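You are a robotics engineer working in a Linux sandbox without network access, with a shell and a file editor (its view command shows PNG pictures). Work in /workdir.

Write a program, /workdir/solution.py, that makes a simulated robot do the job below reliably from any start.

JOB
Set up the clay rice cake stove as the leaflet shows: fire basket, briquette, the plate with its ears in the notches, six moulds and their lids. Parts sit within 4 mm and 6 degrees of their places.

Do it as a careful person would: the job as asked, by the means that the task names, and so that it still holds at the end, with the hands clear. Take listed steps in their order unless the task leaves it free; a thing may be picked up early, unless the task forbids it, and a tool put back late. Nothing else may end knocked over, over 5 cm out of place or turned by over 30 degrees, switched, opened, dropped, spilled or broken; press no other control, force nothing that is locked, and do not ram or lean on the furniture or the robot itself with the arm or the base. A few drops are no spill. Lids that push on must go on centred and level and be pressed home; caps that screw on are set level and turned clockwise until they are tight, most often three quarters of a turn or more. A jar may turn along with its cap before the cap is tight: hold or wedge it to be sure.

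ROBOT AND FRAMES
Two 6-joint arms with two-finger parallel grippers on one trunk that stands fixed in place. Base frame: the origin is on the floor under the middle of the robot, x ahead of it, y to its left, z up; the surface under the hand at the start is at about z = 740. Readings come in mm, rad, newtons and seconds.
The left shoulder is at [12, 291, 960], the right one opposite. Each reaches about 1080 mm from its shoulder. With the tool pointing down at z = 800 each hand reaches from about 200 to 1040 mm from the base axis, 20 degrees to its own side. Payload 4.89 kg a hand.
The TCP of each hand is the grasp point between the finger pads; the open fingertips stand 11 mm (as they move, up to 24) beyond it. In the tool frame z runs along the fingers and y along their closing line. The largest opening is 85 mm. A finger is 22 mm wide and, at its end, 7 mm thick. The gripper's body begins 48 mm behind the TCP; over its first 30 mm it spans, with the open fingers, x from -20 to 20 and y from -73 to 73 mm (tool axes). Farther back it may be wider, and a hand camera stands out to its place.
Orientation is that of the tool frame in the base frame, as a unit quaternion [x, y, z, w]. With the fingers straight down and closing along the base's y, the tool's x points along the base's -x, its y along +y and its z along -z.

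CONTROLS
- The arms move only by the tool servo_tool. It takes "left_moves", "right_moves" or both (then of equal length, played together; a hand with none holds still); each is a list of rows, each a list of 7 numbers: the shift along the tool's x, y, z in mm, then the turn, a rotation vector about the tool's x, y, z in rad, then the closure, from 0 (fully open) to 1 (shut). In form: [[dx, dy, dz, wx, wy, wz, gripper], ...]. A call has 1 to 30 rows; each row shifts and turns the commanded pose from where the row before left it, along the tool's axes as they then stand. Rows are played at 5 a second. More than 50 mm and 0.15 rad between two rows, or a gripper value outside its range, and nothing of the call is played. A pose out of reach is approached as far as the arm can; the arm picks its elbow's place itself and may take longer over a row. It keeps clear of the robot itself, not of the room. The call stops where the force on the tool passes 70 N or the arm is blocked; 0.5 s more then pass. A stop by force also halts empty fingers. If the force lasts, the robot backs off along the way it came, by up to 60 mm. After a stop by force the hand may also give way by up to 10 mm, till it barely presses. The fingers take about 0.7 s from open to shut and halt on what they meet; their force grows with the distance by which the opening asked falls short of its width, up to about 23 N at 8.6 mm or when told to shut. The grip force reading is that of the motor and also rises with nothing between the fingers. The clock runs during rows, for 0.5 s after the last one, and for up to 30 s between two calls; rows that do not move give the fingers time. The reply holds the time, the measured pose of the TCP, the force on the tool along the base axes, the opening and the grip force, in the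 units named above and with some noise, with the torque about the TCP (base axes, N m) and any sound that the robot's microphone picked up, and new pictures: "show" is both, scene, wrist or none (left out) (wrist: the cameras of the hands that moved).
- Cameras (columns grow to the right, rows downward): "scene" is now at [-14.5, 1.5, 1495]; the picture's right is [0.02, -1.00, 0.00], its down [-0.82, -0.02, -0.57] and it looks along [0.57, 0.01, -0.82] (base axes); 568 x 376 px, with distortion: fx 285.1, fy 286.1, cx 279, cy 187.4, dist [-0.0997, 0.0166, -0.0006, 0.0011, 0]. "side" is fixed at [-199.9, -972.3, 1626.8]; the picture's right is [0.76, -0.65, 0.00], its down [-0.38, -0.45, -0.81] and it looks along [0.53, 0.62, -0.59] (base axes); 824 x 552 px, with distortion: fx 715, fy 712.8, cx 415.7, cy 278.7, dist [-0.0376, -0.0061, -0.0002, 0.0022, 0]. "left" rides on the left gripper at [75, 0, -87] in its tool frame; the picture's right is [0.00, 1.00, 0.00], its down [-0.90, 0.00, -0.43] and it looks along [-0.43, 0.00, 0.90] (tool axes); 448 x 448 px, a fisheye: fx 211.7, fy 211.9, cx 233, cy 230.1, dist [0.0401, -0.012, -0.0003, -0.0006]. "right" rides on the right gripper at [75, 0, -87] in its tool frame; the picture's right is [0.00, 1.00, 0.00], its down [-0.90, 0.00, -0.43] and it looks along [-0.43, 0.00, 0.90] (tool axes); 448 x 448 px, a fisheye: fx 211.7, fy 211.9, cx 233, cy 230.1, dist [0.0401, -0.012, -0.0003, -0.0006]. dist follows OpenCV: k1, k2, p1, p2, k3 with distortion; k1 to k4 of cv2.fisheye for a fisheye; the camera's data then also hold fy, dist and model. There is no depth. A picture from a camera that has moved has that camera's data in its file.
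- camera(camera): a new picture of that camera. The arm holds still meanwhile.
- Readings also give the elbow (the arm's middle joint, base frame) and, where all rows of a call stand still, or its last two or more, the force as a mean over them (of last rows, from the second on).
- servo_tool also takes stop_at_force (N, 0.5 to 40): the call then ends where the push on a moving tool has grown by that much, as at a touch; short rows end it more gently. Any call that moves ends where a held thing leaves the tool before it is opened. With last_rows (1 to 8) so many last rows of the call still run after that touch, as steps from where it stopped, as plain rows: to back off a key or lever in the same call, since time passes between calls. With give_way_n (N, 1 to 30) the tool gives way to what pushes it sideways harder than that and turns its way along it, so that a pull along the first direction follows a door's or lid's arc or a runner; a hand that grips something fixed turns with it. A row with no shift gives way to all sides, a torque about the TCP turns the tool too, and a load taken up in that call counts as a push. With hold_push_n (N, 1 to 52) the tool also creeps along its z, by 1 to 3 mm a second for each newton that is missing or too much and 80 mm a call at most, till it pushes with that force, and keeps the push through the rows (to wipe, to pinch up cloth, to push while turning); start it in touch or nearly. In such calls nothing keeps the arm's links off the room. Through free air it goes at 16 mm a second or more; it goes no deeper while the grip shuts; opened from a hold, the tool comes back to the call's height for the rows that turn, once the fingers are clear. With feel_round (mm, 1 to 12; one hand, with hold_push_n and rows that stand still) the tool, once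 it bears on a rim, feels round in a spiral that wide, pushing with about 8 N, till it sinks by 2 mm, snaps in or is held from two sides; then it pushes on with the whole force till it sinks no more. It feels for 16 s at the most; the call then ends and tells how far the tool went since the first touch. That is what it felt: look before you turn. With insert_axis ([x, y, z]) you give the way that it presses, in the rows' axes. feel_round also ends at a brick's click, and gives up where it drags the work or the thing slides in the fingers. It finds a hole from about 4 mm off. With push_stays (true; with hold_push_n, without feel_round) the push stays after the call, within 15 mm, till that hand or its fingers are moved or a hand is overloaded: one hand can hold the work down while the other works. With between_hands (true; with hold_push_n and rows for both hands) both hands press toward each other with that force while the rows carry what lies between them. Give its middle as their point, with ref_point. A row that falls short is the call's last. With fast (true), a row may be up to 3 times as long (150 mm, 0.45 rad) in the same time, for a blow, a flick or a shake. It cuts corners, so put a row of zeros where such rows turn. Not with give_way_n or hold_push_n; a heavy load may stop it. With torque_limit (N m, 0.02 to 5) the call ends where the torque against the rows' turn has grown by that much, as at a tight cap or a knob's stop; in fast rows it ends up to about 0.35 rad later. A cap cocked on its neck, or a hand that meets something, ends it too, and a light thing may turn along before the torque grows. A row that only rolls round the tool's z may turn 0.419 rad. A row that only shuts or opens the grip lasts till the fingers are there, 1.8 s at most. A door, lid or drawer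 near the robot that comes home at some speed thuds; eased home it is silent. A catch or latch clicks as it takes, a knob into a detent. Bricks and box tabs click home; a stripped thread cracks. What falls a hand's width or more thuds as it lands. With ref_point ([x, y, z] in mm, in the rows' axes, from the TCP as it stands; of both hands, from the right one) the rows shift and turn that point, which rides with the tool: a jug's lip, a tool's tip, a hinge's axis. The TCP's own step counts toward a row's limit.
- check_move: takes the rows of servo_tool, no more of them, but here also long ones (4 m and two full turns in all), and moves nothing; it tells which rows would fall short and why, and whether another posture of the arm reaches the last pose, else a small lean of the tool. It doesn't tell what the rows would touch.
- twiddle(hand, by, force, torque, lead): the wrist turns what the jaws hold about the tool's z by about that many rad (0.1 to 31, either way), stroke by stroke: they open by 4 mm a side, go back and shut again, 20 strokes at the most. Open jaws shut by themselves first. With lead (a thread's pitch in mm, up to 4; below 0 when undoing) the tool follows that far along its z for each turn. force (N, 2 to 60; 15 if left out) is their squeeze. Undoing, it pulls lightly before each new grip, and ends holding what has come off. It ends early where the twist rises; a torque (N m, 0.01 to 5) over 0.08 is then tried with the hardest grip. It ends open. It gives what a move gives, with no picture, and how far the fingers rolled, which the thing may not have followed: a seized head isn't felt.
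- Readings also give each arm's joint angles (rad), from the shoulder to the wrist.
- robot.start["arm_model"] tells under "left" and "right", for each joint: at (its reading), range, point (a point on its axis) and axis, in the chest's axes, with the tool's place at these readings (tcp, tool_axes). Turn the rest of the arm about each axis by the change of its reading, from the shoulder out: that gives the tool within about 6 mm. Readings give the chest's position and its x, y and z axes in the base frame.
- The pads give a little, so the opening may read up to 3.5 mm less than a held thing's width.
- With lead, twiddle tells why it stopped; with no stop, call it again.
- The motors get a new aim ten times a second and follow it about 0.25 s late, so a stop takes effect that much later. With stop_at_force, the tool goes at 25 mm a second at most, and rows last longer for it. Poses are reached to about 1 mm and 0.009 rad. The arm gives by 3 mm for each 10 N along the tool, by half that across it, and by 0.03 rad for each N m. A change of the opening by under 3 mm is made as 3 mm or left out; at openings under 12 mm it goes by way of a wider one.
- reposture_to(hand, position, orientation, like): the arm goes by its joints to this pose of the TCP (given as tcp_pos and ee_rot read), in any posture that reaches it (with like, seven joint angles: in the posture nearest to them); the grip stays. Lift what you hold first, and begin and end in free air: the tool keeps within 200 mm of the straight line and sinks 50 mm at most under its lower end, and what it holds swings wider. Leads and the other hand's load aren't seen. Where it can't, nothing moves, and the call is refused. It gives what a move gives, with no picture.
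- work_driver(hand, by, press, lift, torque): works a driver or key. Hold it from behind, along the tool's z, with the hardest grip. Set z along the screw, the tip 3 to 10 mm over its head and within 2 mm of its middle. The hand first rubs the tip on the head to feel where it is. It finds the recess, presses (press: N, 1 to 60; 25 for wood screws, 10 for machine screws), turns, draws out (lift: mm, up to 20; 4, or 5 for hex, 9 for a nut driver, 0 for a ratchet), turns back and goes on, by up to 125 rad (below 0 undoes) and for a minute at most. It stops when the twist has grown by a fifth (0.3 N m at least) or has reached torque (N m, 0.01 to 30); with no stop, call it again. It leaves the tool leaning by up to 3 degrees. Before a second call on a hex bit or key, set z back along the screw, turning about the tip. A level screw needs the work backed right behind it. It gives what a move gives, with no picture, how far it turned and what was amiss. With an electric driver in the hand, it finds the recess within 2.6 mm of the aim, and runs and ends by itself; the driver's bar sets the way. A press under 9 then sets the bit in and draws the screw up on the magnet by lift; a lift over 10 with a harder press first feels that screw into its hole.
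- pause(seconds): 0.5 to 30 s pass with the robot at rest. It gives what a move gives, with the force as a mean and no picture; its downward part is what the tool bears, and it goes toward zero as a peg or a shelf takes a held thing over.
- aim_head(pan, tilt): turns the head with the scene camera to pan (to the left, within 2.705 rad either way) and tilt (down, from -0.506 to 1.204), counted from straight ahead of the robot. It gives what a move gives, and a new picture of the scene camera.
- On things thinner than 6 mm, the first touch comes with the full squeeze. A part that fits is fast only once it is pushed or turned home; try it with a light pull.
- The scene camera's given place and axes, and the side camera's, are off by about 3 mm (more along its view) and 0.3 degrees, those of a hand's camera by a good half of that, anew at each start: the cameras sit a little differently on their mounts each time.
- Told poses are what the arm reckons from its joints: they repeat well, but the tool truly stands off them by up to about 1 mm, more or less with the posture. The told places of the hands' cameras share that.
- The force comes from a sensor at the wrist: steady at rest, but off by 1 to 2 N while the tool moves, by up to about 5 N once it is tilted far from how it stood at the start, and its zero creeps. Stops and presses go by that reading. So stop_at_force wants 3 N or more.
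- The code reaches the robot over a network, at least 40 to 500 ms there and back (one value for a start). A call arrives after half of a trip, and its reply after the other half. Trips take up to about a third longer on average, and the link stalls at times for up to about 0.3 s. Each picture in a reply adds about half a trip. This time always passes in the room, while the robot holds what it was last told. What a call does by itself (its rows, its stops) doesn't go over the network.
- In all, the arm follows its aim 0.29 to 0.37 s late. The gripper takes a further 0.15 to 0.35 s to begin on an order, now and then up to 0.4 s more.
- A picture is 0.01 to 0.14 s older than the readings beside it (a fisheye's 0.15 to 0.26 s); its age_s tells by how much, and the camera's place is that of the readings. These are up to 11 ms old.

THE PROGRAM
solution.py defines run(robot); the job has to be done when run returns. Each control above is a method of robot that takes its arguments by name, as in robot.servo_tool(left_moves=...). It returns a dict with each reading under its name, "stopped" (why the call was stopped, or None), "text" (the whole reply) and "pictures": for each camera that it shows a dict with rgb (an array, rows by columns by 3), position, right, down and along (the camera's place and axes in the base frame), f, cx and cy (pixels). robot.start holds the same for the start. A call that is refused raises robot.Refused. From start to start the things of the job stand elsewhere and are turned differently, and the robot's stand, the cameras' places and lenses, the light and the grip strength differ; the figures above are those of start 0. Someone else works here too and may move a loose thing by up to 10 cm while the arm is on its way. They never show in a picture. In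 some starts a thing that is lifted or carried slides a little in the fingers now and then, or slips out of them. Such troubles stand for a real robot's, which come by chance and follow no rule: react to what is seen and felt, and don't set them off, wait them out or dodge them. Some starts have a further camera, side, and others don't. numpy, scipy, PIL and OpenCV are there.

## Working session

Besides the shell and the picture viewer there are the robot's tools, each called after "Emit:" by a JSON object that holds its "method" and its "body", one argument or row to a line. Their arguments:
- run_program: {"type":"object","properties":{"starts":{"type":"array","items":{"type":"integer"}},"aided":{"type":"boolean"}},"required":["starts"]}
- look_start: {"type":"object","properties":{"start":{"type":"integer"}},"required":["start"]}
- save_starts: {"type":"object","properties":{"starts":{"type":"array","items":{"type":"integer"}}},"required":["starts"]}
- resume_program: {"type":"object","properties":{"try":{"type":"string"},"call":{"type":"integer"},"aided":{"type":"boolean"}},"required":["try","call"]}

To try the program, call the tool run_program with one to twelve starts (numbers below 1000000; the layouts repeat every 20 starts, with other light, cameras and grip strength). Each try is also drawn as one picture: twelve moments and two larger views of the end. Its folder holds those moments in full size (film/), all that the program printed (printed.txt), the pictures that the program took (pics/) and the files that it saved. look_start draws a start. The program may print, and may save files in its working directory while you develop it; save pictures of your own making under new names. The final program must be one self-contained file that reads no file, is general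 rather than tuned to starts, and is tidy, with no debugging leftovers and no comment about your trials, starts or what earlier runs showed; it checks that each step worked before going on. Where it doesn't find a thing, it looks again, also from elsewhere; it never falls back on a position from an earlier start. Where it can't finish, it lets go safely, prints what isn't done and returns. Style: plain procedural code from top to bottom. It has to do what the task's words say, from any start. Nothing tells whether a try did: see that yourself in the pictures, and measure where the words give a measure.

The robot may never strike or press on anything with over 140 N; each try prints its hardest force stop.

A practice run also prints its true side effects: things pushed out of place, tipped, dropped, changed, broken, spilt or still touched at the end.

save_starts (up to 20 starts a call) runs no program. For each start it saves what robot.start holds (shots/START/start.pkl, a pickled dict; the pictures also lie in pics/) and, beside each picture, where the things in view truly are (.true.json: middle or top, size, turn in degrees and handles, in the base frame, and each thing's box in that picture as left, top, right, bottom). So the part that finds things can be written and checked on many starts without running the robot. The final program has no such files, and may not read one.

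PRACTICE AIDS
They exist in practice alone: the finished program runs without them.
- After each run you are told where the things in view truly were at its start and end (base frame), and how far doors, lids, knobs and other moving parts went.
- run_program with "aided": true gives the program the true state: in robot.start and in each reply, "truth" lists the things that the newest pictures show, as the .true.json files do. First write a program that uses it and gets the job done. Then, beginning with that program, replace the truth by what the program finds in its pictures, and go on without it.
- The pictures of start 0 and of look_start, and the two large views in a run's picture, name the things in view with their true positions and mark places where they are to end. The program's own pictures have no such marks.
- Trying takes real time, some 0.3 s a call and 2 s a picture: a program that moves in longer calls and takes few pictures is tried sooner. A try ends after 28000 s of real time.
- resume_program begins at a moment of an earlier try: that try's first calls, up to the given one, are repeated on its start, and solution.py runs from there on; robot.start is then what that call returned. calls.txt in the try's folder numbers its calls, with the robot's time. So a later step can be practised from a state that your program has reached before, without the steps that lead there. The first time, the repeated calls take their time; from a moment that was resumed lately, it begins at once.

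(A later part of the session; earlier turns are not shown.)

```bash
cd /workdir && cat src/e_work.py; cat dev/hooks.py dev/build.sh
```

```text
# ---------------------------------------------------------------- choosing a grip

# Where the fingers meet a part (radius, height, lean of the wall), its width there, the openings for
# taking it and letting it go, how deep the tips go, and between which tilts of the part the grip serves.
Grip = collections.namedtuple("Grip", "radius height wall width wide narrow depths tilts")
GRIPS = {
    "basket": [Grip(45.7, 26, 11, 3, 26, 14, (8, 5), (0, 180))],
    "briquette": [Grip(0, 29, 0, 57, 80, 66, (6, 2), (0, 180))],
    "plate": [Grip(0, 35, 0, 30.5, 60, 50, (15, 10), (0, 180))],
    "mould": [Grip(0, 23.5, 0, 57.5, 76, 66, (7, 4, 1), (0, 180))],
    "lid": [Grip(0, 27, 0, 16.5, 40, 30, (8, 5, 2), (0, 70)), Grip(0, 7, 0, 56, 76, 68, (8, 5, 2), (25, 180))],
}
HOVER = 45.0
UPRIGHT = 25.0  # a part that leans more is first stood on the table


def seat_pose(job, seat):
    """Where a part belongs, given where the parts under it sit."""
    kind, number = seat
    if kind == "mould":
        plate = seated(job, ("plate", 0))["pose"]
        return plate @ shift(*hole_centres()[number], PLATE_THICK - 17)
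    if kind == "lid":
        return seated(job, ("mould", number))["pose"] @ shift(z=24)
    return job["parts"][0]["pose"] @ shift(z={"basket": 44, "briquette": 48, "plate": LEDGE}[kind])


def realign(old, new):
    """The new pose of a round part, with no turn about its own axis from the old one."""
    return new @ turn(z=-yaw_of(invert(old) @ new))


def free_spot(job, hand, kind, near):
    """A roomy place on the table, in easy reach, where a part can be stood for a moment."""
    spots = level_grid(near, 400, 20, TABLE).reshape(-1, 3)
    room = np.minimum(ground_at(job["ground"], "room", spots), ground_at(job["ground"], "inland", spots) + 70)
    for part in job["parts"]:
        tall = 50 * (part["kind"] == "brazier")
        gap = np.linalg.norm(spots[:, :2] - part["pose"][:2, 3], axis=1) - SHAPES[part["kind"]]["radius"] - tall
        room = np.minimum(room, gap)
    room -= SHAPES[kind]["radius"]
    far = np.linalg.norm(spots[:, :2] - job["shoulder"][hand][:2], axis=1)
    cost = 4 * np.maximum(110 - room, 0) + 0.5 * np.linalg.norm(spots[:, :2] - near[:2], axis=1)
    cost += 2 * np.maximum(np.abs(far - 560) - 130, 0)
    cost += 1e4 * (ground_at(job["ground"], "inland", spots) < SHAPES[kind]["radius"] + 20)
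    return spots[cost.argmin()]


def ranked(options, further_cost):
    """Options (cost, value) by their whole cost; the further cost is worked out only where it can matter."""
    rated, best = [], np.inf
    for cost, value in sorted(options, key=lambda option: option[0]):
        if cost < best + 15:
            rated.append((cost + further_cost(value), value))
            best = min(best, rated[-1][0])
    return sorted((option for option in rated if option[0] < np.inf), key=lambda option: option[0])


def placings(job, hand, load, seat, spot):
    """The poses in which a held part can be put in its seat or, with no seat, on a spot of the table."""
    kind, grip = load["kind"], load["grip"]
    if seat:
        poses = [(0, seat_pose(job, seat) @ turn(z=yaw)) for yaw in range(0, 360, 180 if kind == "plate" else 15)]
    else:
        poses = []
        for tilt in range(-load["most tilt"], load["most tilt"] + 1, 10):
            lowest = apply(turn(y=tilt), SHAPES[kind]["curves"][:, :3])[:, 2].min()
            poses += [(2.5 * abs(tilt), shift(*spot) @ turn(z=yaw) @ shift(z=-lowest) @ turn(y=tilt))
                      for yaw in range(0, 360, 30)]
    tool_in_part = invert(load["pose"])
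    options = [(cost + wrist_of(job, hand, pose @ tool_in_part)[1], pose) for cost, pose in poses]
    return ranked(options, lambda pose: crowding(job, hand, shift(z=3) @ pose @ tool_in_part,
                                                 (grip.narrow, grip.width), job["parts"]))


def plan_grasp(job, hand, part, seat):
    """The grip, and the part's pose in the hand, that suit both the taking and the putting down."""
    kind, tilt = part["kind"], tilt_of(part["pose"])
    rest = dict(job, parts=all_but(job, part))
    spot = free_spot(rest, hand, kind, part["pose"][:3, 3])
    heading = np.degrees(np.arctan2(part["pose"][1, 2], part["pose"][0, 2])) * (tilt > 1)
    pose = part["pose"] if kind == "plate" else realign(turn(z=heading) @ turn(y=tilt), part["pose"])
    most_tilt = 0 if kind == "plate" else 90 if tilt > 140 or part["pose"][2, 3] > TABLE + 40 else 30 + 20 * (kind == "lid")
    options = []
    for grip in GRIPS[kind]:
        if not grip.tilts[0] <= tilt <= grip.tilts[1]:
            continue
        for pitch in range(-170, 181, 10) if tilt > UPRIGHT else (0, -15, 15, -30, 30, -42, 42):
            for depth in grip.depths:
                tool = (shift(0, grip.radius, grip.height) @ turn(x=-grip.wall) @ turn(y=pitch) @ DOWN
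                        @ shift(z=depth - tip_reach(grip.width)))
                if distance_to(kind, apply(tool, hand_points(grip.width + 6)))[0].min() < 0.5:
                    continue
                for yaw in range(0, 360, 15):
                    if tilt > UPRIGHT and abs((pose @ turn(z=yaw))[2, 1]) > 0.4:
                        continue
                    strain = wrist_of(job, hand, pose @ turn(z=yaw) @ tool)[1] + 4 * (grip.depths[0] - depth)
                    for wide in (grip.wide, grip.narrow):
                        in_hand = invert(turn(z=yaw * (kind == "plate")) @ tool)
                        load = {"kind": kind, "grip": grip, "pose": in_hand, "most tilt": most_tilt}
                        options.append((strain + 25 * (wide < grip.wide), (load, pose @ turn(z=yaw) @ tool, wide)))
    place_costs = {}

    def further_cost(option):
        load, tool, wide = option
        cost = crowding(job, hand, tool, (wide, load["grip"].width), rest["parts"])
        key = load["pose"].tobytes()
        if cost < np.inf and key not in place_costs:
            direct = placings(rest, hand, load, seat, spot) if tilt <= UPRIGHT else []
            via_table = [] if direct else placings(rest, hand, load, None, spot)
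            place_costs[key] = direct[0][0] if direct else 100 + via_table[0][0] if via_table else np.inf
        return cost + place_costs.get(key, 0)

    for _, (load, tool, wide) in ranked(options, further_cost)[:20]:
        if in_reach(job, hand, [tool @ shift(z=-HOVER), tool]):
            return dict(load, direct=tilt <= UPRIGHT), tool, wide
    return None


# ---------------------------------------------------------------- taking and placing

def take(job, hand, part, load, tool, wide):
    """Look at a part from close by, grip it and lift it; tells whether the hand holds it."""
    kind, planned = part["kind"], part["pose"]
    job["opening"][hand] = wide
    if not travel(job, hand, tool @ shift(z=-HOVER)):
        return False
    view = look(job, hand)
    if part["views"]:
        part["pose"], quality = rate_pose(kind, planned, part["views"] + [view] * 2, all_but(job, part), (5, 3, 2, 2))
        there = quality > 0.25 and colour_match(view, kind, part["pose"], all_but(job, part))[0] > 0.6
    else:
        part["range"] = np.inf
        there = any(part is other for other in update_parts(job, view))
    if not there:
        forget(job, part)
        return False
    pose = part["pose"] if kind == "plate" else realign(planned, part["pose"])
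    tool = pose @ invert(planned) @ tool
    if apart(pose, planned) > 15 or np.isinf(crowding(job, hand, tool, (wide,), all_but(job, part))):
        return False
    above = tool @ shift(z=-HOVER + 5)
    reached = move(job, hand, [above, tool], 10.0, stop_at_force=6)
    if reached:
        set_fingers(job, hand, 0)
    forget(job, part)
    if not reached or abs(opening_of(job, hand) - load["grip"].width - 1) > 4.5:
        set_fingers(job, hand, wide)
        move(job, hand, [above])
        return False
    load["width"] = opening_of(job, hand)
    job["suspects"].pop()
    job["load"] = load
    move(job, hand, [shift(z=25) @ tool], 15.0)
    return check_load(job, hand) is not None


def check_load(job, hand):
    """See how the part lies in the hand; gives the picture, or None once the hand is empty."""
    load = job["load"]
    view = look(job, hand)
    tool = tool_pose(job, hand)
    expected = tool @ load["pose"]
    if abs(opening_of(job, hand) - load["width"]) > 3.5 or opening_of(job, hand) < 2.5:
        print(f"The {load['kind']} has slipped out of the hand; looking for it.")
        job["suspects"].append(expected[:3, 3])
        job["load"] = None
        return None
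    pads = tool @ shift(z=tip_reach(load["width"]) - 8)
    fits = [fit(load["kind"], shift(z=-slide) @ expected, [view], IN_HAND, job["parts"], frame=pads)
            for slide in (0, 5)]
    pose, support, _ = max(fits, key=lambda entry: entry[1])
    if support < 0.4:
        let_go(job, hand)
        return None
    load["pose"] = invert(tool) @ (pose if load["kind"] == "plate" else realign(expected, pose))
    return view


def release(job, hand):
    """Open the fingers and draw them off the part."""
    set_fingers(job, hand, job["load"]["grip"].narrow)
    job["load"] = None
    move(job, hand, [job["aim"][hand] @ shift(z=-HOVER)], 25.0)


def lower(job, hand, goal):
    """Go down to a pose and a little beyond until the part touches; gives how far above the pose that was."""
    above = shift(z=max(job["aim"][hand][2, 3] - goal[2, 3] - 2, 8)) @ goal
    move(job, hand, [above] + [shift(z=z) @ goal for z in np.arange(8, -9, -2.0)], 10.0, stop_at_force=4)
    return tool_pose(job, hand)[2, 3] - goal[2, 3]


def let_go(job, hand):
    """Set the held part down on whatever is under it, and note the place."""
    load, tool = job["load"], job["aim"][hand]
    lowest = apply(tool @ load["pose"], SHAPES[load["kind"]]["curves"][:, :3])[:, 2].min()
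    lower(job, hand, shift(z=TABLE - lowest) @ tool)
    job["suspects"].append((tool_pose(job, hand) @ load["pose"])[:3, 3])
    release(job, hand)


def carry(job, hand, seat):
    """Carry the held part to above its seat, or with none above a free spot; gives the pose that it is to get."""
    load = job["load"]
    spot = free_spot(job, hand, load["kind"], (job["aim"][hand] @ load["pose"])[:3, 3])
    for _, pose in placings(job, hand, load, seat, spot)[:12]:
        rise = max(40 if load["kind"] == "lid" else 25, TABLE + 135 - pose[2, 3]) if seat else 25
        tool = pose @ invert(load["pose"])
        if in_reach(job, hand, [shift(z=rise) @ tool, tool]):
            travel(job, hand, shift(z=rise) @ tool, load)
            return pose
    return None


def stand_on_table(job, hand):
    """Set the held part down on a free spot, as upright as the hand can."""
    pose = carry(job, hand, None)
    if check_load(job, hand) is None:
        return
    if pose is not None and apart(tool_pose(job, hand) @ job["load"]["pose"], pose) < 15:
        move(job, hand, [shift(z=20) @ pose @ invert(job["load"]["pose"])], 15.0)
    let_go(job, hand)


def put(job, hand, seat):
    """Bring the held part to its seat, feel it home and let it go; tells whether it got so far."""
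    load, bias = job["load"], np.zeros(2)
    pose = carry(job, hand, seat)
    for _ in range(3 if pose is not None else 0):
        offset = invert(seat_pose(job, seat)) @ pose
        view = check_load(job, hand)
        if view is None:
            return False
        held = tool_pose(job, hand) @ load["pose"]
        if apart(held, pose) > 15:
            break
        if not follow_stove(job, view, [new_part(load["kind"], held)]):
            job["stove moved"] = True
            break
        pose = seat_pose(job, seat) @ offset
        goal, above = pose @ invert(load["pose"]), job["aim"][hand]
        gap = lower(job, hand, shift(*bias) @ goal)
        if abs(opening_of(job, hand) - load["width"]) < 3.5 and gap < 3.5:
            release(job, hand)
            return True
        bias = np.clip(bias + (goal - tool_pose(job, hand))[:2, 3], -3, 3)
        move(job, hand, [shift(z=above[2, 3] - job["aim"][hand][2, 3]) @ job["aim"][hand]], 15.0)
    stand_on_table(job, hand)
    return False


def in_seat(job, views, seat):
    """The pose of the part in a seat if the pictures show it sitting right, else None."""
    kind, target = seat[0], seat_pose(job, seat)
    others = all_but(job, seated(job, seat))
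    pose, support, _ = fit(kind, target, views, LEVEL, others, (6, 4, 2.5, 2))
    colours = np.mean([colour_match(view, kind, pose, others)[0] for view in views])
    turned = abs(yaw_of(invert(target) @ pose)) * (kind == "plate")
    tilt = tilt_of(fit(kind, pose, views, NEARLY, others, (4, 2.5, 2))[0]) * (kind != "lid")
    if support < 0.5 or colours < 0.8 or apart(pose, target) > 3.2 or max(turned, tilt) > 4.5:
        return None
    return pose if kind == "plate" else shift(*(pose - target)[:2, 3]) @ target


def fill_seat(job, seat):
    """One try at getting a part into its seat."""
    kind, brazier = seat[0], job["parts"][0]
    if job.pop("stove moved", False):
        refind_stove(job, job["hand"])
    search(job, kind)
    if not loose(job, kind):
        raise Stuck(f"no loose {kind} is to be seen")
    part = min(loose(job, kind), key=lambda part: apart(part["pose"], brazier["pose"]) + 400 * part["failures"]
               - 300 * bool(part["views"]))
    job["headroom"] = max(SHAPES[other["kind"]]["height"] for other in loose(job))
    for hand in ("right", "left") if kind in ("mould", "lid") else ("left", "right"):
        use(job, hand)
        plan = plan_grasp(job, hand, part, seat)
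        if plan:
            break
    if not plan or not take(job, hand, part, *plan):
        part["failures"] += not plan
        return
    if not job["load"]["direct"]:
        stand_on_table(job, hand)
    elif put(job, hand, seat):
        pose = in_seat(job, [look(job, hand)], seat)
        if pose is None:
            pose = in_seat(job, [look_down(job, hand, seat_pose(job, seat)[:3, 3] + [40, 0, 0], 180)], seat)
        if pose is None:
            print(f"The {kind} doesn't sit right; taking it again.")
            job["suspects"].append(seat_pose(job, seat)[:3, 3])
        else:
            job["parts"].append(dict(new_part(kind, pose), seat=seat))


def review(job, kind):
    """Look over all the moulds or lids together, and give up the seats where one has come adrift."""
    hand = job["hand"]
    view = look_down(job, hand, job["parts"][0]["pose"][:3, 3], 210)
    follow_stove(job, view, [])
    for seat in [(kind, number) for number in range(COUNT[kind])]:
        spot = seat_pose(job, seat)[:3, 3]
        if in_seat(job, [view], seat) is None and in_seat(job, [look_down(job, hand, spot, 180)], seat) is None:
            forget(job, seated(job, seat))


def empty_seats(job):
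    """The seats still to fill, in the leaflet's order; of the plate's holes, those far from the right hand first."""
    plate = seated(job, ("plate", 0))
    holes = np.argsort(-apply(plate["pose"], np.c_[hole_centres(), np.zeros(6)])[:, 1]) if plate else range(6)
    seats = [(kind, int(number)) for kind, count in COUNT.items() for number in (holes if count > 1 else [0])]
    return [seat for seat in seats if not seated(job, seat)]


def run(robot):
    hands = ("left", "right")
    job = {"robot": robot, "reading": robot.start, "parts": [], "suspects": [], "mount": {}, "hand": "left",
           "load": None, "headroom": SHAPES["plate"]["height"], "opening": dict.fromkeys(hands, FULL_OPENING),
           "shoulder": {hand: np.add(robot.start["chest position"], robot.start["arm_model"][hand]["point"][0])
                        for hand in hands}}
    job["aim"] = {hand: tool_pose(job, hand) for hand in hands}
    job["ground"] = map_ground([make_view(robot.start["pictures"][hand], FULL_OPENING) for hand in hands], [])
    try:
        survey(job)
        for _ in range(40):
            if not empty_seats(job):
                break
            kind, number = empty_seats(job)[0]
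            fill_seat(job, (kind, number))
            if COUNT[kind] > 1 and all(seat[0] != kind for seat in empty_seats(job)):
                review(job, kind)
    except (Stuck, robot.Refused) as trouble:
        print("Stopping:", trouble)
    if job["load"]:
        let_go(job, job["hand"])
    for hand in hands:
        park(job, hand)
    left = collections.Counter(kind for kind, _ in empty_seats(job))
    print("Not in place: " + ", ".join(f"{count} x {kind}" for kind, count in left.items()) if left
          else "The stove is set up.")


# ======================= development hooks (not part of the final program)
import pickle as _pk, time as _tm
np.set_printoptions(precision=1, suppress=True, linewidth=200)
_N = {'fire basket': 'basket', 'charcoal briquette': 'briquette', 'mould plate': 'plate', 'clay mould': 'mould', 'clay lid': 'lid', 'clay brazier': 'brazier'}
_LOG = []; _J = {}; _SH = []
def _log(*a):
    _LOG.append('%6.1f ' % _J['job']['reading']['clock'] + ' '.join(str(x) for x in a))
def _terr(job, kind, pose):
    c = apply(pose, [0, 0, SHAPES[kind]['height'] / 2])
    T = [t for t in job['reading'].get('truth') or [] if _N.get(t['name']) == kind]
    if not T: return 'no truth'
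    t = min(T, key=lambda t: np.linalg.norm(c - t['centre']))
    return 'err %s tilt %.0f/%s' % (c - t['centre'], tilt_of(pose), t['tilt']) + (' yaw %.1f' % ((yaw_of(pose) - t['yaw'] + 90) % 180 - 90) if kind in ('plate', 'brazier') else '')
def _wrap(name, after):
    f = globals()[name]
    def g(*a, **k):
        t = _tm.process_time(); r = f(*a, **k)
        try: after(r, _tm.process_time() - t, *a, **k)
        except Exception as e: _LOG.append('hook error %s %r' % (name, e))
        return r
    globals()[name] = g
_survey = survey
def survey(job):
    _J['job'] = job; _survey(job)
    _log('survey', collections.Counter(p['kind'] for p in job['parts']), _terr(job, 'brazier', job['parts'][0]['pose']))
_wrap('move', lambda r, t, job, hand, goals, *a, **k: _log('   move', hand, r, len(goals), split(goals[-1]), 'top %.0f' % max(g[2, 3] for g in goals), 'miss', split(tool_pose(job, hand)) - split(goals[-1]), 'F', job['reading'][hand + '_contact_force'], 'op', opening_of(job, hand), (job['reading']['stopped'] or '')[:90]))
_wrap('look', lambda r, t, job, hand: _SH.append((job['reading']['clock'], hand, job['reading']['pictures'][hand], job['reading'].get('truth'), tool_pose(job, hand), opening_of(job, hand), job['mount'].get(hand), [dict(p, views=bool(p['views'])) for p in job['parts']])))
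_wrap('measure_brazier', lambda r, t, job, hand: _log('mount', hand, job['mount'][hand][:3, 3], Rotation.from_matrix(job['mount'][hand][:3, :3]).as_rotvec(degrees=True) * 10, _terr(job, 'brazier', job['parts'][0]['pose'])))
_wrap('plan_grasp', lambda r, t, job, hand, part, seat: _log('PLAN', seat, hand, part['pose'][:3, 3], 'tilt %.0f' % tilt_of(part['pose']), r and (split(r[1]), r[2], r[0]['direct']), 'cpu %.1f' % t))
_wrap('in_reach', lambda r, t, job, hand, poses: r or _log('   out of reach', split(poses[-1])))
_wrap('take', lambda r, t, job, hand, part, *a: _log('take', r, part['pose'][:3, 3], 'cpu %.1f' % t))
_wrap('check_load', lambda r, t, job, hand: _log('  load', r is not None and (job['load']['pose'][:3, 3], job['load']['pose'][:2, 2] * 57.3, _terr(job, job['load']['kind'], tool_pose(job, hand) @ job['load']['pose']), 'sup %.2f' % _J['sup'])))
_wrap('fit', lambda r, t, *a, **k: _J.update(sup=r[1], sups=(_J.get('sups', []) + [round(r[1], 2)])[-2:]))
_wrap('follow_stove', lambda r, t, job, view, load: _log('  stove', r, 'sup %.2f' % _J['sup'], _terr(job, *[(seated(job, ('plate', 0)) or job['parts'][0])[k] for k in ('kind', 'pose')])))
_wrap('lower', lambda r, t, job, hand, goal: _log('  gap %.1f' % r))
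_wrap('in_seat', lambda r, t, job, views, seat: _log('  seat', seat, r is not None and ((r - seat_pose(job, seat))[:2, 3], _terr(job, seat[0], r)), _J['sups'], 'target', _terr(job, seat[0], seat_pose(job, seat))))
_wrap('lying_part', lambda r, t, kind, spot, views, others: _log('  lying', kind, spot, r[0][:3, 3], 'q %.2f' % r[1], _terr(_J['job'], kind, r[0]), 'cpu %.1f' % t))
_wrap('inspect', lambda r, t, job, spot: _log('INSPECT', spot, 'missing', missing(job), 'farther', r))
_wrap('forget', lambda r, t, job, part: _log('   forget', part['kind'], part['pose'][:3, 3]))
_wrap('refind_stove', lambda r, t, job, hand: _log('REFIND', _terr(job, 'brazier', job['parts'][0]['pose'])))
_wrap('let_go', lambda r, t, job, hand: _log('LET GO'))
#EXTRA
_run = run
def run(robot):
    try:
        _run(robot)
    finally:
        open('log.txt', 'w').write('\n'.join(_LOG) + '\n')
        _pk.dump(_SH, open('shots.pkl', 'wb'))
#!/bin/bash
# build.sh [dev [extra.py]]
cd /workdir
python3 - "$@" <<'PY'
import sys,glob
s='\n\n\n'.join(open(f).read().strip('\n') for f in sorted(glob.glob('src/[a-z]_*.py')))+'\n'
if len(sys.argv)>1:
    s+=open('dev/hooks.py').read().replace('#EXTRA',open(sys.argv[2]).read() if len(sys.argv)>2 else '')
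open('solution.py','w').write(s); compile(s,'solution.py','exec'); print(s.count('\n'),'lines')
PY
```

Emit:
{"method": "run_program", "body": {
  "starts": [0,4],
  "aided": true
}}

```text
start 0: the program crashed; ended at 7 s after 3 calls; force stops 0; side effects: none; picture: runs/008_start0/film.png
truly, at the start (base frame, mm): fire basket middle [378.0, 242.0, 757.0], turned -103.0 degrees; charcoal briquette middle [383.0, 62.0, 762.0], turned 4.0 degrees; mould plate middle [577.0, 322.0, 765.0], turned -89.0 degrees; clay mould middle [673.0, -140.0, 755.0], turned -42.0 degrees; clay lid middle [463.0, -154.0, 757.0], turned -112.0 degrees; clay mould middle [650.0, -242.0, 755.0], turned -85.0 degrees; clay lid middle [592.0, -335.0, 757.0], turned 75.0 degrees; clay mould middle [698.0, -401.0, 755.0], turned 21.0 degrees; clay lid middle [518.0, -420.0, 757.0], turned 179.0 degrees; clay mould middle [569.0, -150.0, 755.0], turned -78.0 degrees; clay lid middle [347.0, -42.0, 757.0], turned 73.0 degrees; clay mould middle [573.0, -229.0, 755.0], turned -90.0 degrees; clay lid middle [412.0, -270.0, 757.0], turned 94.0 degrees; clay mould middle [433.0, -407.0, 755.0], turned 29.0 degrees; clay lid middle [362.0, -182.0, 757.0], turned 177.0 degrees; clay brazier middle [557.0, 40.0, 799.0], turned -90.0 degrees
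truly, at the end (base frame, mm): fire basket middle [378.0, 242.0, 757.0], turned -103.0 degrees; charcoal briquette middle [383.0, 62.0, 762.0], turned 4.0 degrees; mould plate middle [577.0, 322.0, 765.0], turned -89.0 degrees; clay mould middle [673.0, -140.0, 755.0], turned -42.0 degrees; clay lid middle [463.0, -154.0, 757.0], turned -112.0 degrees; clay mould middle [650.0, -242.0, 755.0], turned -85.0 degrees; clay lid middle [592.0, -335.0, 757.0], turned 75.0 degrees; clay mould middle [698.0, -401.0, 755.0], turned 21.0 degrees; clay lid middle [518.0, -420.0, 757.0], turned 179.0 degrees; clay mould middle [569.0, -150.0, 755.0], turned -78.0 degrees; clay lid middle [347.0, -42.0, 757.0], turned 73.0 degrees; clay mould middle [573.0, -229.0, 755.0], turned -90.0 degrees; clay lid middle [412.0, -270.0, 757.0], turned 94.0 degrees; clay mould middle [433.0, -407.0, 755.0], turned 29.0 degrees; clay lid middle [362.0, -182.0, 757.0], turned 177.0 degrees; clay brazier middle [557.0, 40.0, 799.0], turned -90.0 degrees
Traceback (most recent call last):
  File "solution.py", line 1431, in run
    _run(robot)
    ~~~~^^^^^^^
  File "solution.py", line 1367, in run
    survey(job)
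    ~~~~~~^^^^^
  File "solution.py", line 1409, in survey
    _J['job'] = job; _survey(job)
                     ~~~~~~~^^^^^
  File "solution.py", line 995, in survey
    views.append(look_down(job, hand, brazier["pose"][:3, 3] + [-55, aside, 0], 300))
                 ~~~~~~~~~^^^^^^^^^^^^^^^^^^^^^^^^^^^^^^^^^^^^^^^^^^^^^^^^^^^^^^^^^^
  File "solution.py", line 830, in look_down
    return look(job, hand)
  File "solution.py", line 1402, in g
    t = _tm.process_time(); r = f(*a, **k)
                                ~^^^^^^^^^
  File "solution.py", line 700, in look
    return make_view(job["reading"]["pictures"][hand], opening_of(job, hand), job["mount"].get(hand, np.eye(4)))
                                                       ~~~~~~~~~~^^^^^^^^^^^
  File "solution.py", line 661, in opening_of
    return job["reading"][hand + "_opening"]
           ~~~~~~~~~~~~~~^^^^^^^^^^^^^^^^^^^
KeyError: 'left_opening'

start 4: the program crashed; ended at 6 s after 3 calls; force stops 0; side effects: none; picture: runs/008_start4/film.png
truly, at the start (base frame, mm): fire basket middle [320.0, 211.0, 757.0], turned 58.0 degrees; charcoal briquette middle [311.0, 61.0, 762.0], turned 122.0 degrees; mould plate middle [521.0, 284.0, 765.0], turned 93.0 degrees; clay mould middle [683.0, -293.0, 755.0], turned -155.0 degrees; clay lid middle [402.0, -182.0, 757.0], turned -86.0 degrees; clay mould middle [505.0, -196.0, 755.0], turned 17.0 degrees; clay lid middle [402.0, -263.0, 757.0], turned -170.0 degrees; clay mould middle [587.0, -490.0, 755.0], turned -116.0 degrees; clay lid middle [414.0, -358.0, 757.0], turned -99.0 degrees; clay mould middle [610.0, -192.0, 755.0], turned -37.0 degrees; clay lid middle [316.0, -89.0, 757.0], turned 177.0 degrees; clay mould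 middle [517.0, -342.0, 755.0], turned 116.0 degrees; clay lid middle [308.0, -220.0, 757.0], turned -67.0 degrees; clay mould middle [454.0, -450.0, 755.0], turned 161.0 degrees; clay lid middle [327.0, -360.0, 757.0], turned 68.0 degrees; clay brazier middle [507.0, -10.0, 799.0], turned -90.0 degrees
truly, at the end (base frame, mm): fire basket middle [320.0, 211.0, 757.0], turned 58.0 degrees; charcoal briquette middle [311.0, 61.0, 762.0], turned 122.0 degrees; mould plate middle [521.0, 284.0, 765.0], turned 93.0 degrees; clay mould middle [683.0, -293.0, 755.0], turned -155.0 degrees; clay lid middle [402.0, -182.0, 757.0], turned -86.0 degrees; clay mould middle [505.0, -196.0, 755.0], turned 17.0 degrees; clay lid middle [402.0, -263.0, 757.0], turned -170.0 degrees; clay mould middle [587.0, -490.0, 755.0], turned -116.0 degrees; clay lid middle [414.0, -358.0, 757.0], turned -99.0 degrees; clay mould middle [610.0, -192.0, 755.0], turned -37.0 degrees; clay lid middle [316.0, -89.0, 757.0], turned 177.0 degrees; clay mould middle [517.0, -342.0, 755.0], turned 116.0 degrees; clay lid middle [308.0, -220.0, 757.0], turned -67.0 degrees; clay mould middle [454.0, -450.0, 755.0], turned 161.0 degrees; clay lid middle [327.0, -360.0, 757.0], turned 68.0 degrees; clay brazier middle [507.0, -10.0, 799.0], turned -90.0 degrees
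Traceback (most recent call last):
  File "solution.py", line 1431, in run
    _run(robot)
    ~~~~^^^^^^^
  File "solution.py", line 1367, in run
    survey(job)
    ~~~~~~^^^^^
  File "solution.py", line 1409, in survey
    _J['job'] = job; _survey(job)
                     ~~~~~~~^^^^^
  File "solution.py", line 995, in survey
    views.append(look_down(job, hand, brazier["pose"][:3, 3] + [-55, aside, 0], 300))
                 ~~~~~~~~~^^^^^^^^^^^^^^^^^^^^^^^^^^^^^^^^^^^^^^^^^^^^^^^^^^^^^^^^^^
  File "solution.py", line 830, in look_down
    return look(job, hand)
  File "solution.py", line 1402, in g
    t = _tm.process_time(); r = f(*a, **k)
                                ~^^^^^^^^^
  File "solution.py", line 700, in look
    return make_view(job["reading"]["pictures"][hand], opening_of(job, hand), job["mount"].get(hand, np.eye(4)))
                                                       ~~~~~~~~~~^^^^^^^^^^^
  File "solution.py", line 661, in opening_of
    return job["reading"][hand + "_opening"]
           ~~~~~~~~~~~~~~^^^^^^^^^^^^^^^^^^^
KeyError: 'left_opening'
```

```bash
cd /workdir && cat runs/008_start0/calls.txt | cut -c1-400; cat runs/008_start0/log.txt; sed -n 1,200p dev/aided1.py; ls runs/00{2,3,4,7}_start0; cat runs/003_start0/printed.txt | head -30 | cut -c1-600
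```

```text
1 2.6 s servo_tool
2 6.1 s servo_tool
3 6.3 s camera
   2.6    move right True 3 [ 480.  -411.3 1070.     0.     0.    -0.     0. ] top 1119 miss [-0.4  0.   0.3 -0.1 -0.2 -0.  -0. ] F [0.3, -0.1, 0.7] op 85.2 
   6.1    move left True 7 [ 573.8  308.7 1040.     0.     0.    -0.     0. ] top 1127 miss [-0.  -0.8  0.   0.   0.   0.1  0. ] F [0.0, -0.2, 0.0] op 85.2 
import numpy as np, pickle
from scipy.spatial.transform import Rotation as Rot

DOWN = np.array([[-1.,0,0],[0,1,0],[0,0,-1]])
def rz(a): return Rot.from_euler('z',a,degrees=True).as_matrix()
def rx(a): return Rot.from_euler('x',a,degrees=True).as_matrix()
def ry(a): return Rot.from_euler('y',a,degrees=True).as_matrix()
def tip(w): return float(np.interp(w,[0,17,29,42,59,72,85],[23.6,23.9,23.4,21.9,18.9,15.5,10.5]))
S={}; CMD={}; G={'left':0.,'right':0.}; shots=[]; TR={}
def pose(h):
    return np.array(S['r'][h+'_tcp_pos'],float), Rot.from_quat(S['r'][h+'_ee_rot']).as_matrix()
def note(r):
    S['r']=r
def go(robot,h,way,step=45,still=1,name=None,**kw):
    p0,R0=CMD[h]; rows=[]
    for p,R in way:
        p=np.array(p,float)
        w=Rot.from_matrix(R0.T@R).as_rotvec()
        n=int(max(1,np.ceil(np.linalg.norm(p-p0)/step),np.ceil(np.linalg.norm(w)/0.14)))
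        Rc=R0
        for i in range(n):
            rows.append([*map(float,Rc.T@(p-p0)/n),*map(float,w/n),G[h]]);Rc=Rc@Rot.from_rotvec(w/n).as_matrix()
        p0,R0=p,R
    rows+=[[0,0,0,0,0,0,G[h]]]*still
    CMD[h]=(p0,R0)
    for i in range(0,len(rows),30):
        k=dict(kw)
        if name and i+30>=len(rows): k['show']='wrist'
        note(robot.servo_tool(**{h+'_moves':rows[i:i+30]},**k))
        if S['r']['stopped']: break
    r=S['r']; pm,Rm=pose(h)
    print('%6.1f'%r['clock'],h,np.round(p0,1),'err',np.round(pm-p0,1),np.round(np.degrees(Rot.from_matrix(Rm@R0.T).as_rotvec()),1),'op',r[h+'_opening'],r[h+'_gripper_force'],'F',r[h+'_contact_force'],r[h+'_wrist_torque'],(r['stopped'] or '')[:150],[ (k,r[k]) for k in r if 'sound' in k or 'hear' in k])
    if r['stopped'] or np.linalg.norm(pm-p0)>3: CMD[h]=(pm,Rm)
    if name and h in r['pictures']: shots.append((name,r['pictures'][h],r.get('truth'),pm,Rm,r[h+'_opening']))
    return r
def grip(robot,h,w):
    G[h]=float(np.clip(1-w/85.2,0,1))
    note(robot.servo_tool(**{h+'_moves':[[0,0,0,0,0,0,G[h]]]*2}))
    r=S['r']; print('   grip',w,r[h+'_opening'],r[h+'_gripper_force'],r[h+'_contact_force'],r['stopped'])
def truth(name,near):
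    L=[t for t in S['r']['truth'] if t['name']==name]
    if not L: return None
    t=min(L,key=lambda t:np.linalg.norm(np.array(t['centre'][:2])-near[:2]))
    return t
def tell(name,near):
    t=truth(name,near); print('   TRUTH',t and (t['name'],t['centre'],t['yaw'],t['tilt'],t['foot_top_z']))
def transfer(robot,h,name,src,dst,Rs,Rd,off_s,off_d,w_open,w_rel,hover=45,ztop=930,tag=''):
  for attempt in range(3):
    G[h]=1-w_open/85.2
    p=CMD[h][0]
    go(robot,h,[([p[0],p[1],max(p[2],ztop)],CMD[h][1]),([*(src+off_s)[:2],ztop],Rs),(src+off_s-Rs[:,2]*hover,Rs)],still=2,name=tag+'hover')
    t=truth(name,src)
    if np.linalg.norm(np.array(t['centre'][:2])-src[:2])>2:
        print('MOVED',src,t); src=np.array([*t['centre'][:2],src[2]])
        go(robot,h,[(src+off_s-Rs[:,2]*hover,Rs)])
    go(robot,h,[(src+off_s,Rs)],step=20,still=0)
    grip(robot,h,0)
    w0=S['r'][h+'_opening']
    r=go(robot,h,[(src+off_s+[0,0,30],Rs)],step=15,still=2,name=tag+'lift'); tell(name,src)
    if not r['stopped']:
        r=go(robot,h,[([*(src+off_s)[:2],ztop],Rs),([*(dst+off_d)[:2],ztop],Rd),(dst+off_d+[0,0,20],Rd)],step=45,still=2,name=tag+'over'); tell(name,dst)
    if r['stopped'] or r[h+'_opening']<w0-3:
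        print('LOST',r['text'])
        p=pose(h)[0]; G[h]=0
        go(robot,h,[([p[0]+30,p[1],max(p[2],ztop)],DOWN)],still=2,name=tag+'lost'); tell(name,p)
        t=truth(name,p)
        if t['tilt']>10: return
        src=np.array([*t['centre'][:2],t['foot_top_z'][0]])
        continue
    go(robot,h,[(dst+off_d+[0,0,-6],Rd)],step=2.5,stop_at_force=4,still=0)
    grip(robot,h,w_rel)
    p=CMD[h][0]
    go(robot,h,[(p-Rd[:,2]*25,Rd),([p[0],p[1],ztop],Rd)],step=35,still=2,name=tag+'after'); tell(name,dst)
    return
def run(robot):
    note(robot.start)
    for h in G: CMD[h]=pose(h)
    T=robot.start['truth']
    def find(n): return [t for t in T if t['name']==n]
    def foot(t): return np.array([*t['centre'][:2],740.])
    if find('clay brazier'): B=foot(find('clay brazier')[0])
    else: B=np.array([457,90,740.])
    h='left'
    go(robot,'right',[(B+[20,-330,300],DOWN)],still=2,name='survey_right')
    go(robot,'left',[(B+[20,250,300],DOWN)],still=2,name='survey_left')
    r=robot.aim_head(pan=float(np.arctan2(B[1]-60,B[0])),tilt=0.95); shots.append(('head',r['pictures']['scene'],r['truth'],None,None,None))
    go(robot,'left',[(B+[65,0,210],DOWN)],still=2,name='brazier0')
    go(robot,'left',[(B+[0,-65,210],rz(-90)@DOWN)],still=2,name='brazier1')
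    go(robot,'left',[(B+[30,0,150],DOWN)],still=2,name='brazier2')
    Rb=rx(-11)@DOWN
    off=np.array([0,44.0,17])-Rb[:,2]*tip(2)
    try:
        transfer(robot,h,'fire basket',foot(find('fire basket')[0]),B+[0,0,44],Rb,Rb,off,off,26,14,tag='basket_')
        off=np.array([0,0,24+tip(58)])
        transfer(robot,h,'charcoal briquette',foot(find('charcoal briquette')[0]),B+[0,0,48],DOWN,DOWN,off,off,80,66,tag='briq_')
        t=find('mould plate')[0]; a=(t['yaw']+90+90)%180-90
        off=np.array([0,0,20+tip(30)])
        transfer(robot,h,'mould plate',foot(t),B+[0,0,103],rz(a/2)@DOWN,rz(-a/2)@DOWN,off,off,60,50,tag='plate_')
        go(robot,h,[(B+[60,0,230],DOWN)],still=2,name='plate_left')
        go(robot,h,[([450,420,1000],DOWN)])
        h='right'
        G[h]=0
        go(robot,h,[(B+[0,65,220],rz(90)@DOWN)],still=2,name='plate_right90')
        go(robot,h,[(B+[60,0,230],DOWN)],still=2,name='plate_right')
        for n,z,wo,wr,gz in (('clay mould',96,76,66,20+tip(58)),('clay lid',120,40,30,19+tip(16))):
            for i,t in enumerate(find(n)):
                a=np.radians(60*i); yaw=(60*i+90)%180-90
                src=foot(t); d=src-B; ys=0
                if np.linalg.norm(d)<250: ys=np.degrees(np.arctan2(-d[1],-d[0]))
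                if ys>135: ys-=180
                off=np.array([0,0,gz])
                transfer(robot,h,n,src,B+[71.5*np.cos(a),71.5*np.sin(a),z],rz(ys)@DOWN,rz(yaw)@DOWN,off,off,wo,wr,ztop=960,tag=n[5:]+str(i)+'_')
            go(robot,h,[(B+[60,0,230],DOWN)],still=2,name=n[5:]+'_done')
        go(robot,h,[([450,-420,1000],DOWN)])
    finally:
        pickle.dump(shots,open('shots.pkl','wb'))
runs/002_start0:
calls.txt
film
film.png
pics
printed.txt
shots.pkl
solution.py

runs/003_start0:
calls.txt
film
film.png
pics
printed.txt
shots.pkl
solution.py

runs/004_start0:
calls.txt
film
film.png
pics
printed.txt
solution.py

runs/007_start0:
calls.txt
film
film.png
pics
printed.txt
solution.py
move left [627.  40. 940.] [627.3, 39.7, 940.1] None 2.2
move left [587.  40. 880.] [586.7, 40.1, 880.0] None 4.1
move left [577.  40. 840.] [576.9, 40.1, 839.8] None 6.0
move left [557.  40. 820.] [557.0, 39.9, 819.5] None 7.7
move left [557.  40. 900.] [556.8, 39.9, 900.3] None 9.8
move left [627. 110. 890.] [627.0, 110.2, 890.0] None 11.4
move left [687.  40. 890.] [687.3, 39.5, 889.2] None 13.6
move left [557. 140. 880.] [556.3, 140.6, 880.7] None 17.5
move left [557. 240. 880.] [557.8, 240.0, 880.2] None 19.6
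move left [577 322 900] [576.4, 322.6, 900.5] None 21.6
move left [577 380 800] [577.2, 380.1, 799.6] None 23.7
move left [378 300 860] [377.3, 299.7, 859.7] None 26.4
move left [378 320 780] [378.3, 320.1, 780.6] None 28.1
move left [378 400 950] [378.0, 399.7, 950.0] None 32.1
move right [ 698. -401.  900.] [697.7, -400.2, 899.2] None 34.8
move right [ 758. -401.  790.] [759.0, -400.3, 791.0] None 36.7
move right [ 698. -401.  800.] [697.7, -401.4, 799.0] None 40.6
move right [ 698. -451.  775.] [698.9, -450.6, 775.1] None 43.1
move right [ 698. -451.  850.] [697.4, -451.6, 850.5] None 46.0
move right [ 648. -431.  850.] [647.4, -430.9, 849.2] None 48.7
move right [ 653. -426.  780.] [653.3, -426.2, 779.6] None 50.9
move right [ 653. -426.  860.] [652.1, -425.7, 859.9] None 54.0
move right [ 518 -460  860] [518.4, -459.9, 860.4] None 55.9
move right [ 518 -465  775] [517.9, -464.6, 774.4] None 57.5
```

```bash
cd /workdir && rm dev/fake.py
```

```text
(no output)
```

Emit:
{"method": "run_program", "body": {
  "starts": [0],
  "aided": true
}}

```text
start 0: the program ran to its end; ended at 565 s after 198 calls; force stops 15, the hardest at 87 N; side effects: bc stove was pushed out of place; picture: runs/009_start0/film.png
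truly, at the start (base frame, mm): fire basket middle [378.0, 242.0, 757.0], turned -103.0 degrees; charcoal briquette middle [383.0, 62.0, 762.0], turned 4.0 degrees; mould plate middle [577.0, 322.0, 765.0], turned -89.0 degrees; clay mould middle [673.0, -140.0, 755.0], turned -42.0 degrees; clay lid middle [463.0, -154.0, 757.0], turned -112.0 degrees; clay mould middle [650.0, -242.0, 755.0], turned -85.0 degrees; clay lid middle [592.0, -335.0, 757.0], turned 75.0 degrees; clay mould middle [698.0, -401.0, 755.0], turned 21.0 degrees; clay lid middle [518.0, -420.0, 757.0], turned 179.0 degrees; clay mould middle [569.0, -150.0, 755.0], turned -78.0 degrees; clay lid middle [347.0, -42.0, 757.0], turned 73.0 degrees; clay mould middle [573.0, -229.0, 755.0], turned -90.0 degrees; clay lid middle [412.0, -270.0, 757.0], turned 94.0 degrees; clay mould middle [433.0, -407.0, 755.0], turned 29.0 degrees; clay lid middle [362.0, -182.0, 757.0], turned 177.0 degrees; clay brazier middle [557.0, 40.0, 799.0], turned -90.0 degrees
truly, at the end (base frame, mm): fire basket middle [651.0, -148.0, 801.0], turned -93.0 degrees; charcoal briquette middle [650.0, -148.0, 810.0], turned -1.0 degrees; mould plate middle [636.0, -171.0, 882.0], turned -87.0 degrees; clay mould middle [598.0, -112.0, 861.0], turned -69.0 degrees; clay lid middle [463.0, -154.0, 757.0], turned -112.0 degrees; clay mould middle [651.0, -268.0, 755.0], turned -78.0 degrees; clay lid middle [592.0, -335.0, 757.0], turned 75.0 degrees; clay mould middle [698.0, -401.0, 755.0], turned 21.0 degrees; clay lid middle [518.0, -420.0, 757.0], turned 179.0 degrees; clay mould middle [666.0, -108.0, 856.0], turned -104.0 degrees; clay lid middle [347.0, -42.0, 757.0], turned 73.0 degrees; clay mould middle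 [347.0, 259.0, 755.0], turned -90.0 degrees; clay lid middle [412.0, -270.0, 757.0], turned 94.0 degrees; clay mould middle [433.0, -407.0, 755.0], turned 29.0 degrees; clay lid middle [362.0, -182.0, 757.0], turned 177.0 degrees; bottom bearing middle [397.0, -630.0, 751.0], turned -90.0 degrees
Not in place: 4 x mould, 6 x lid
```

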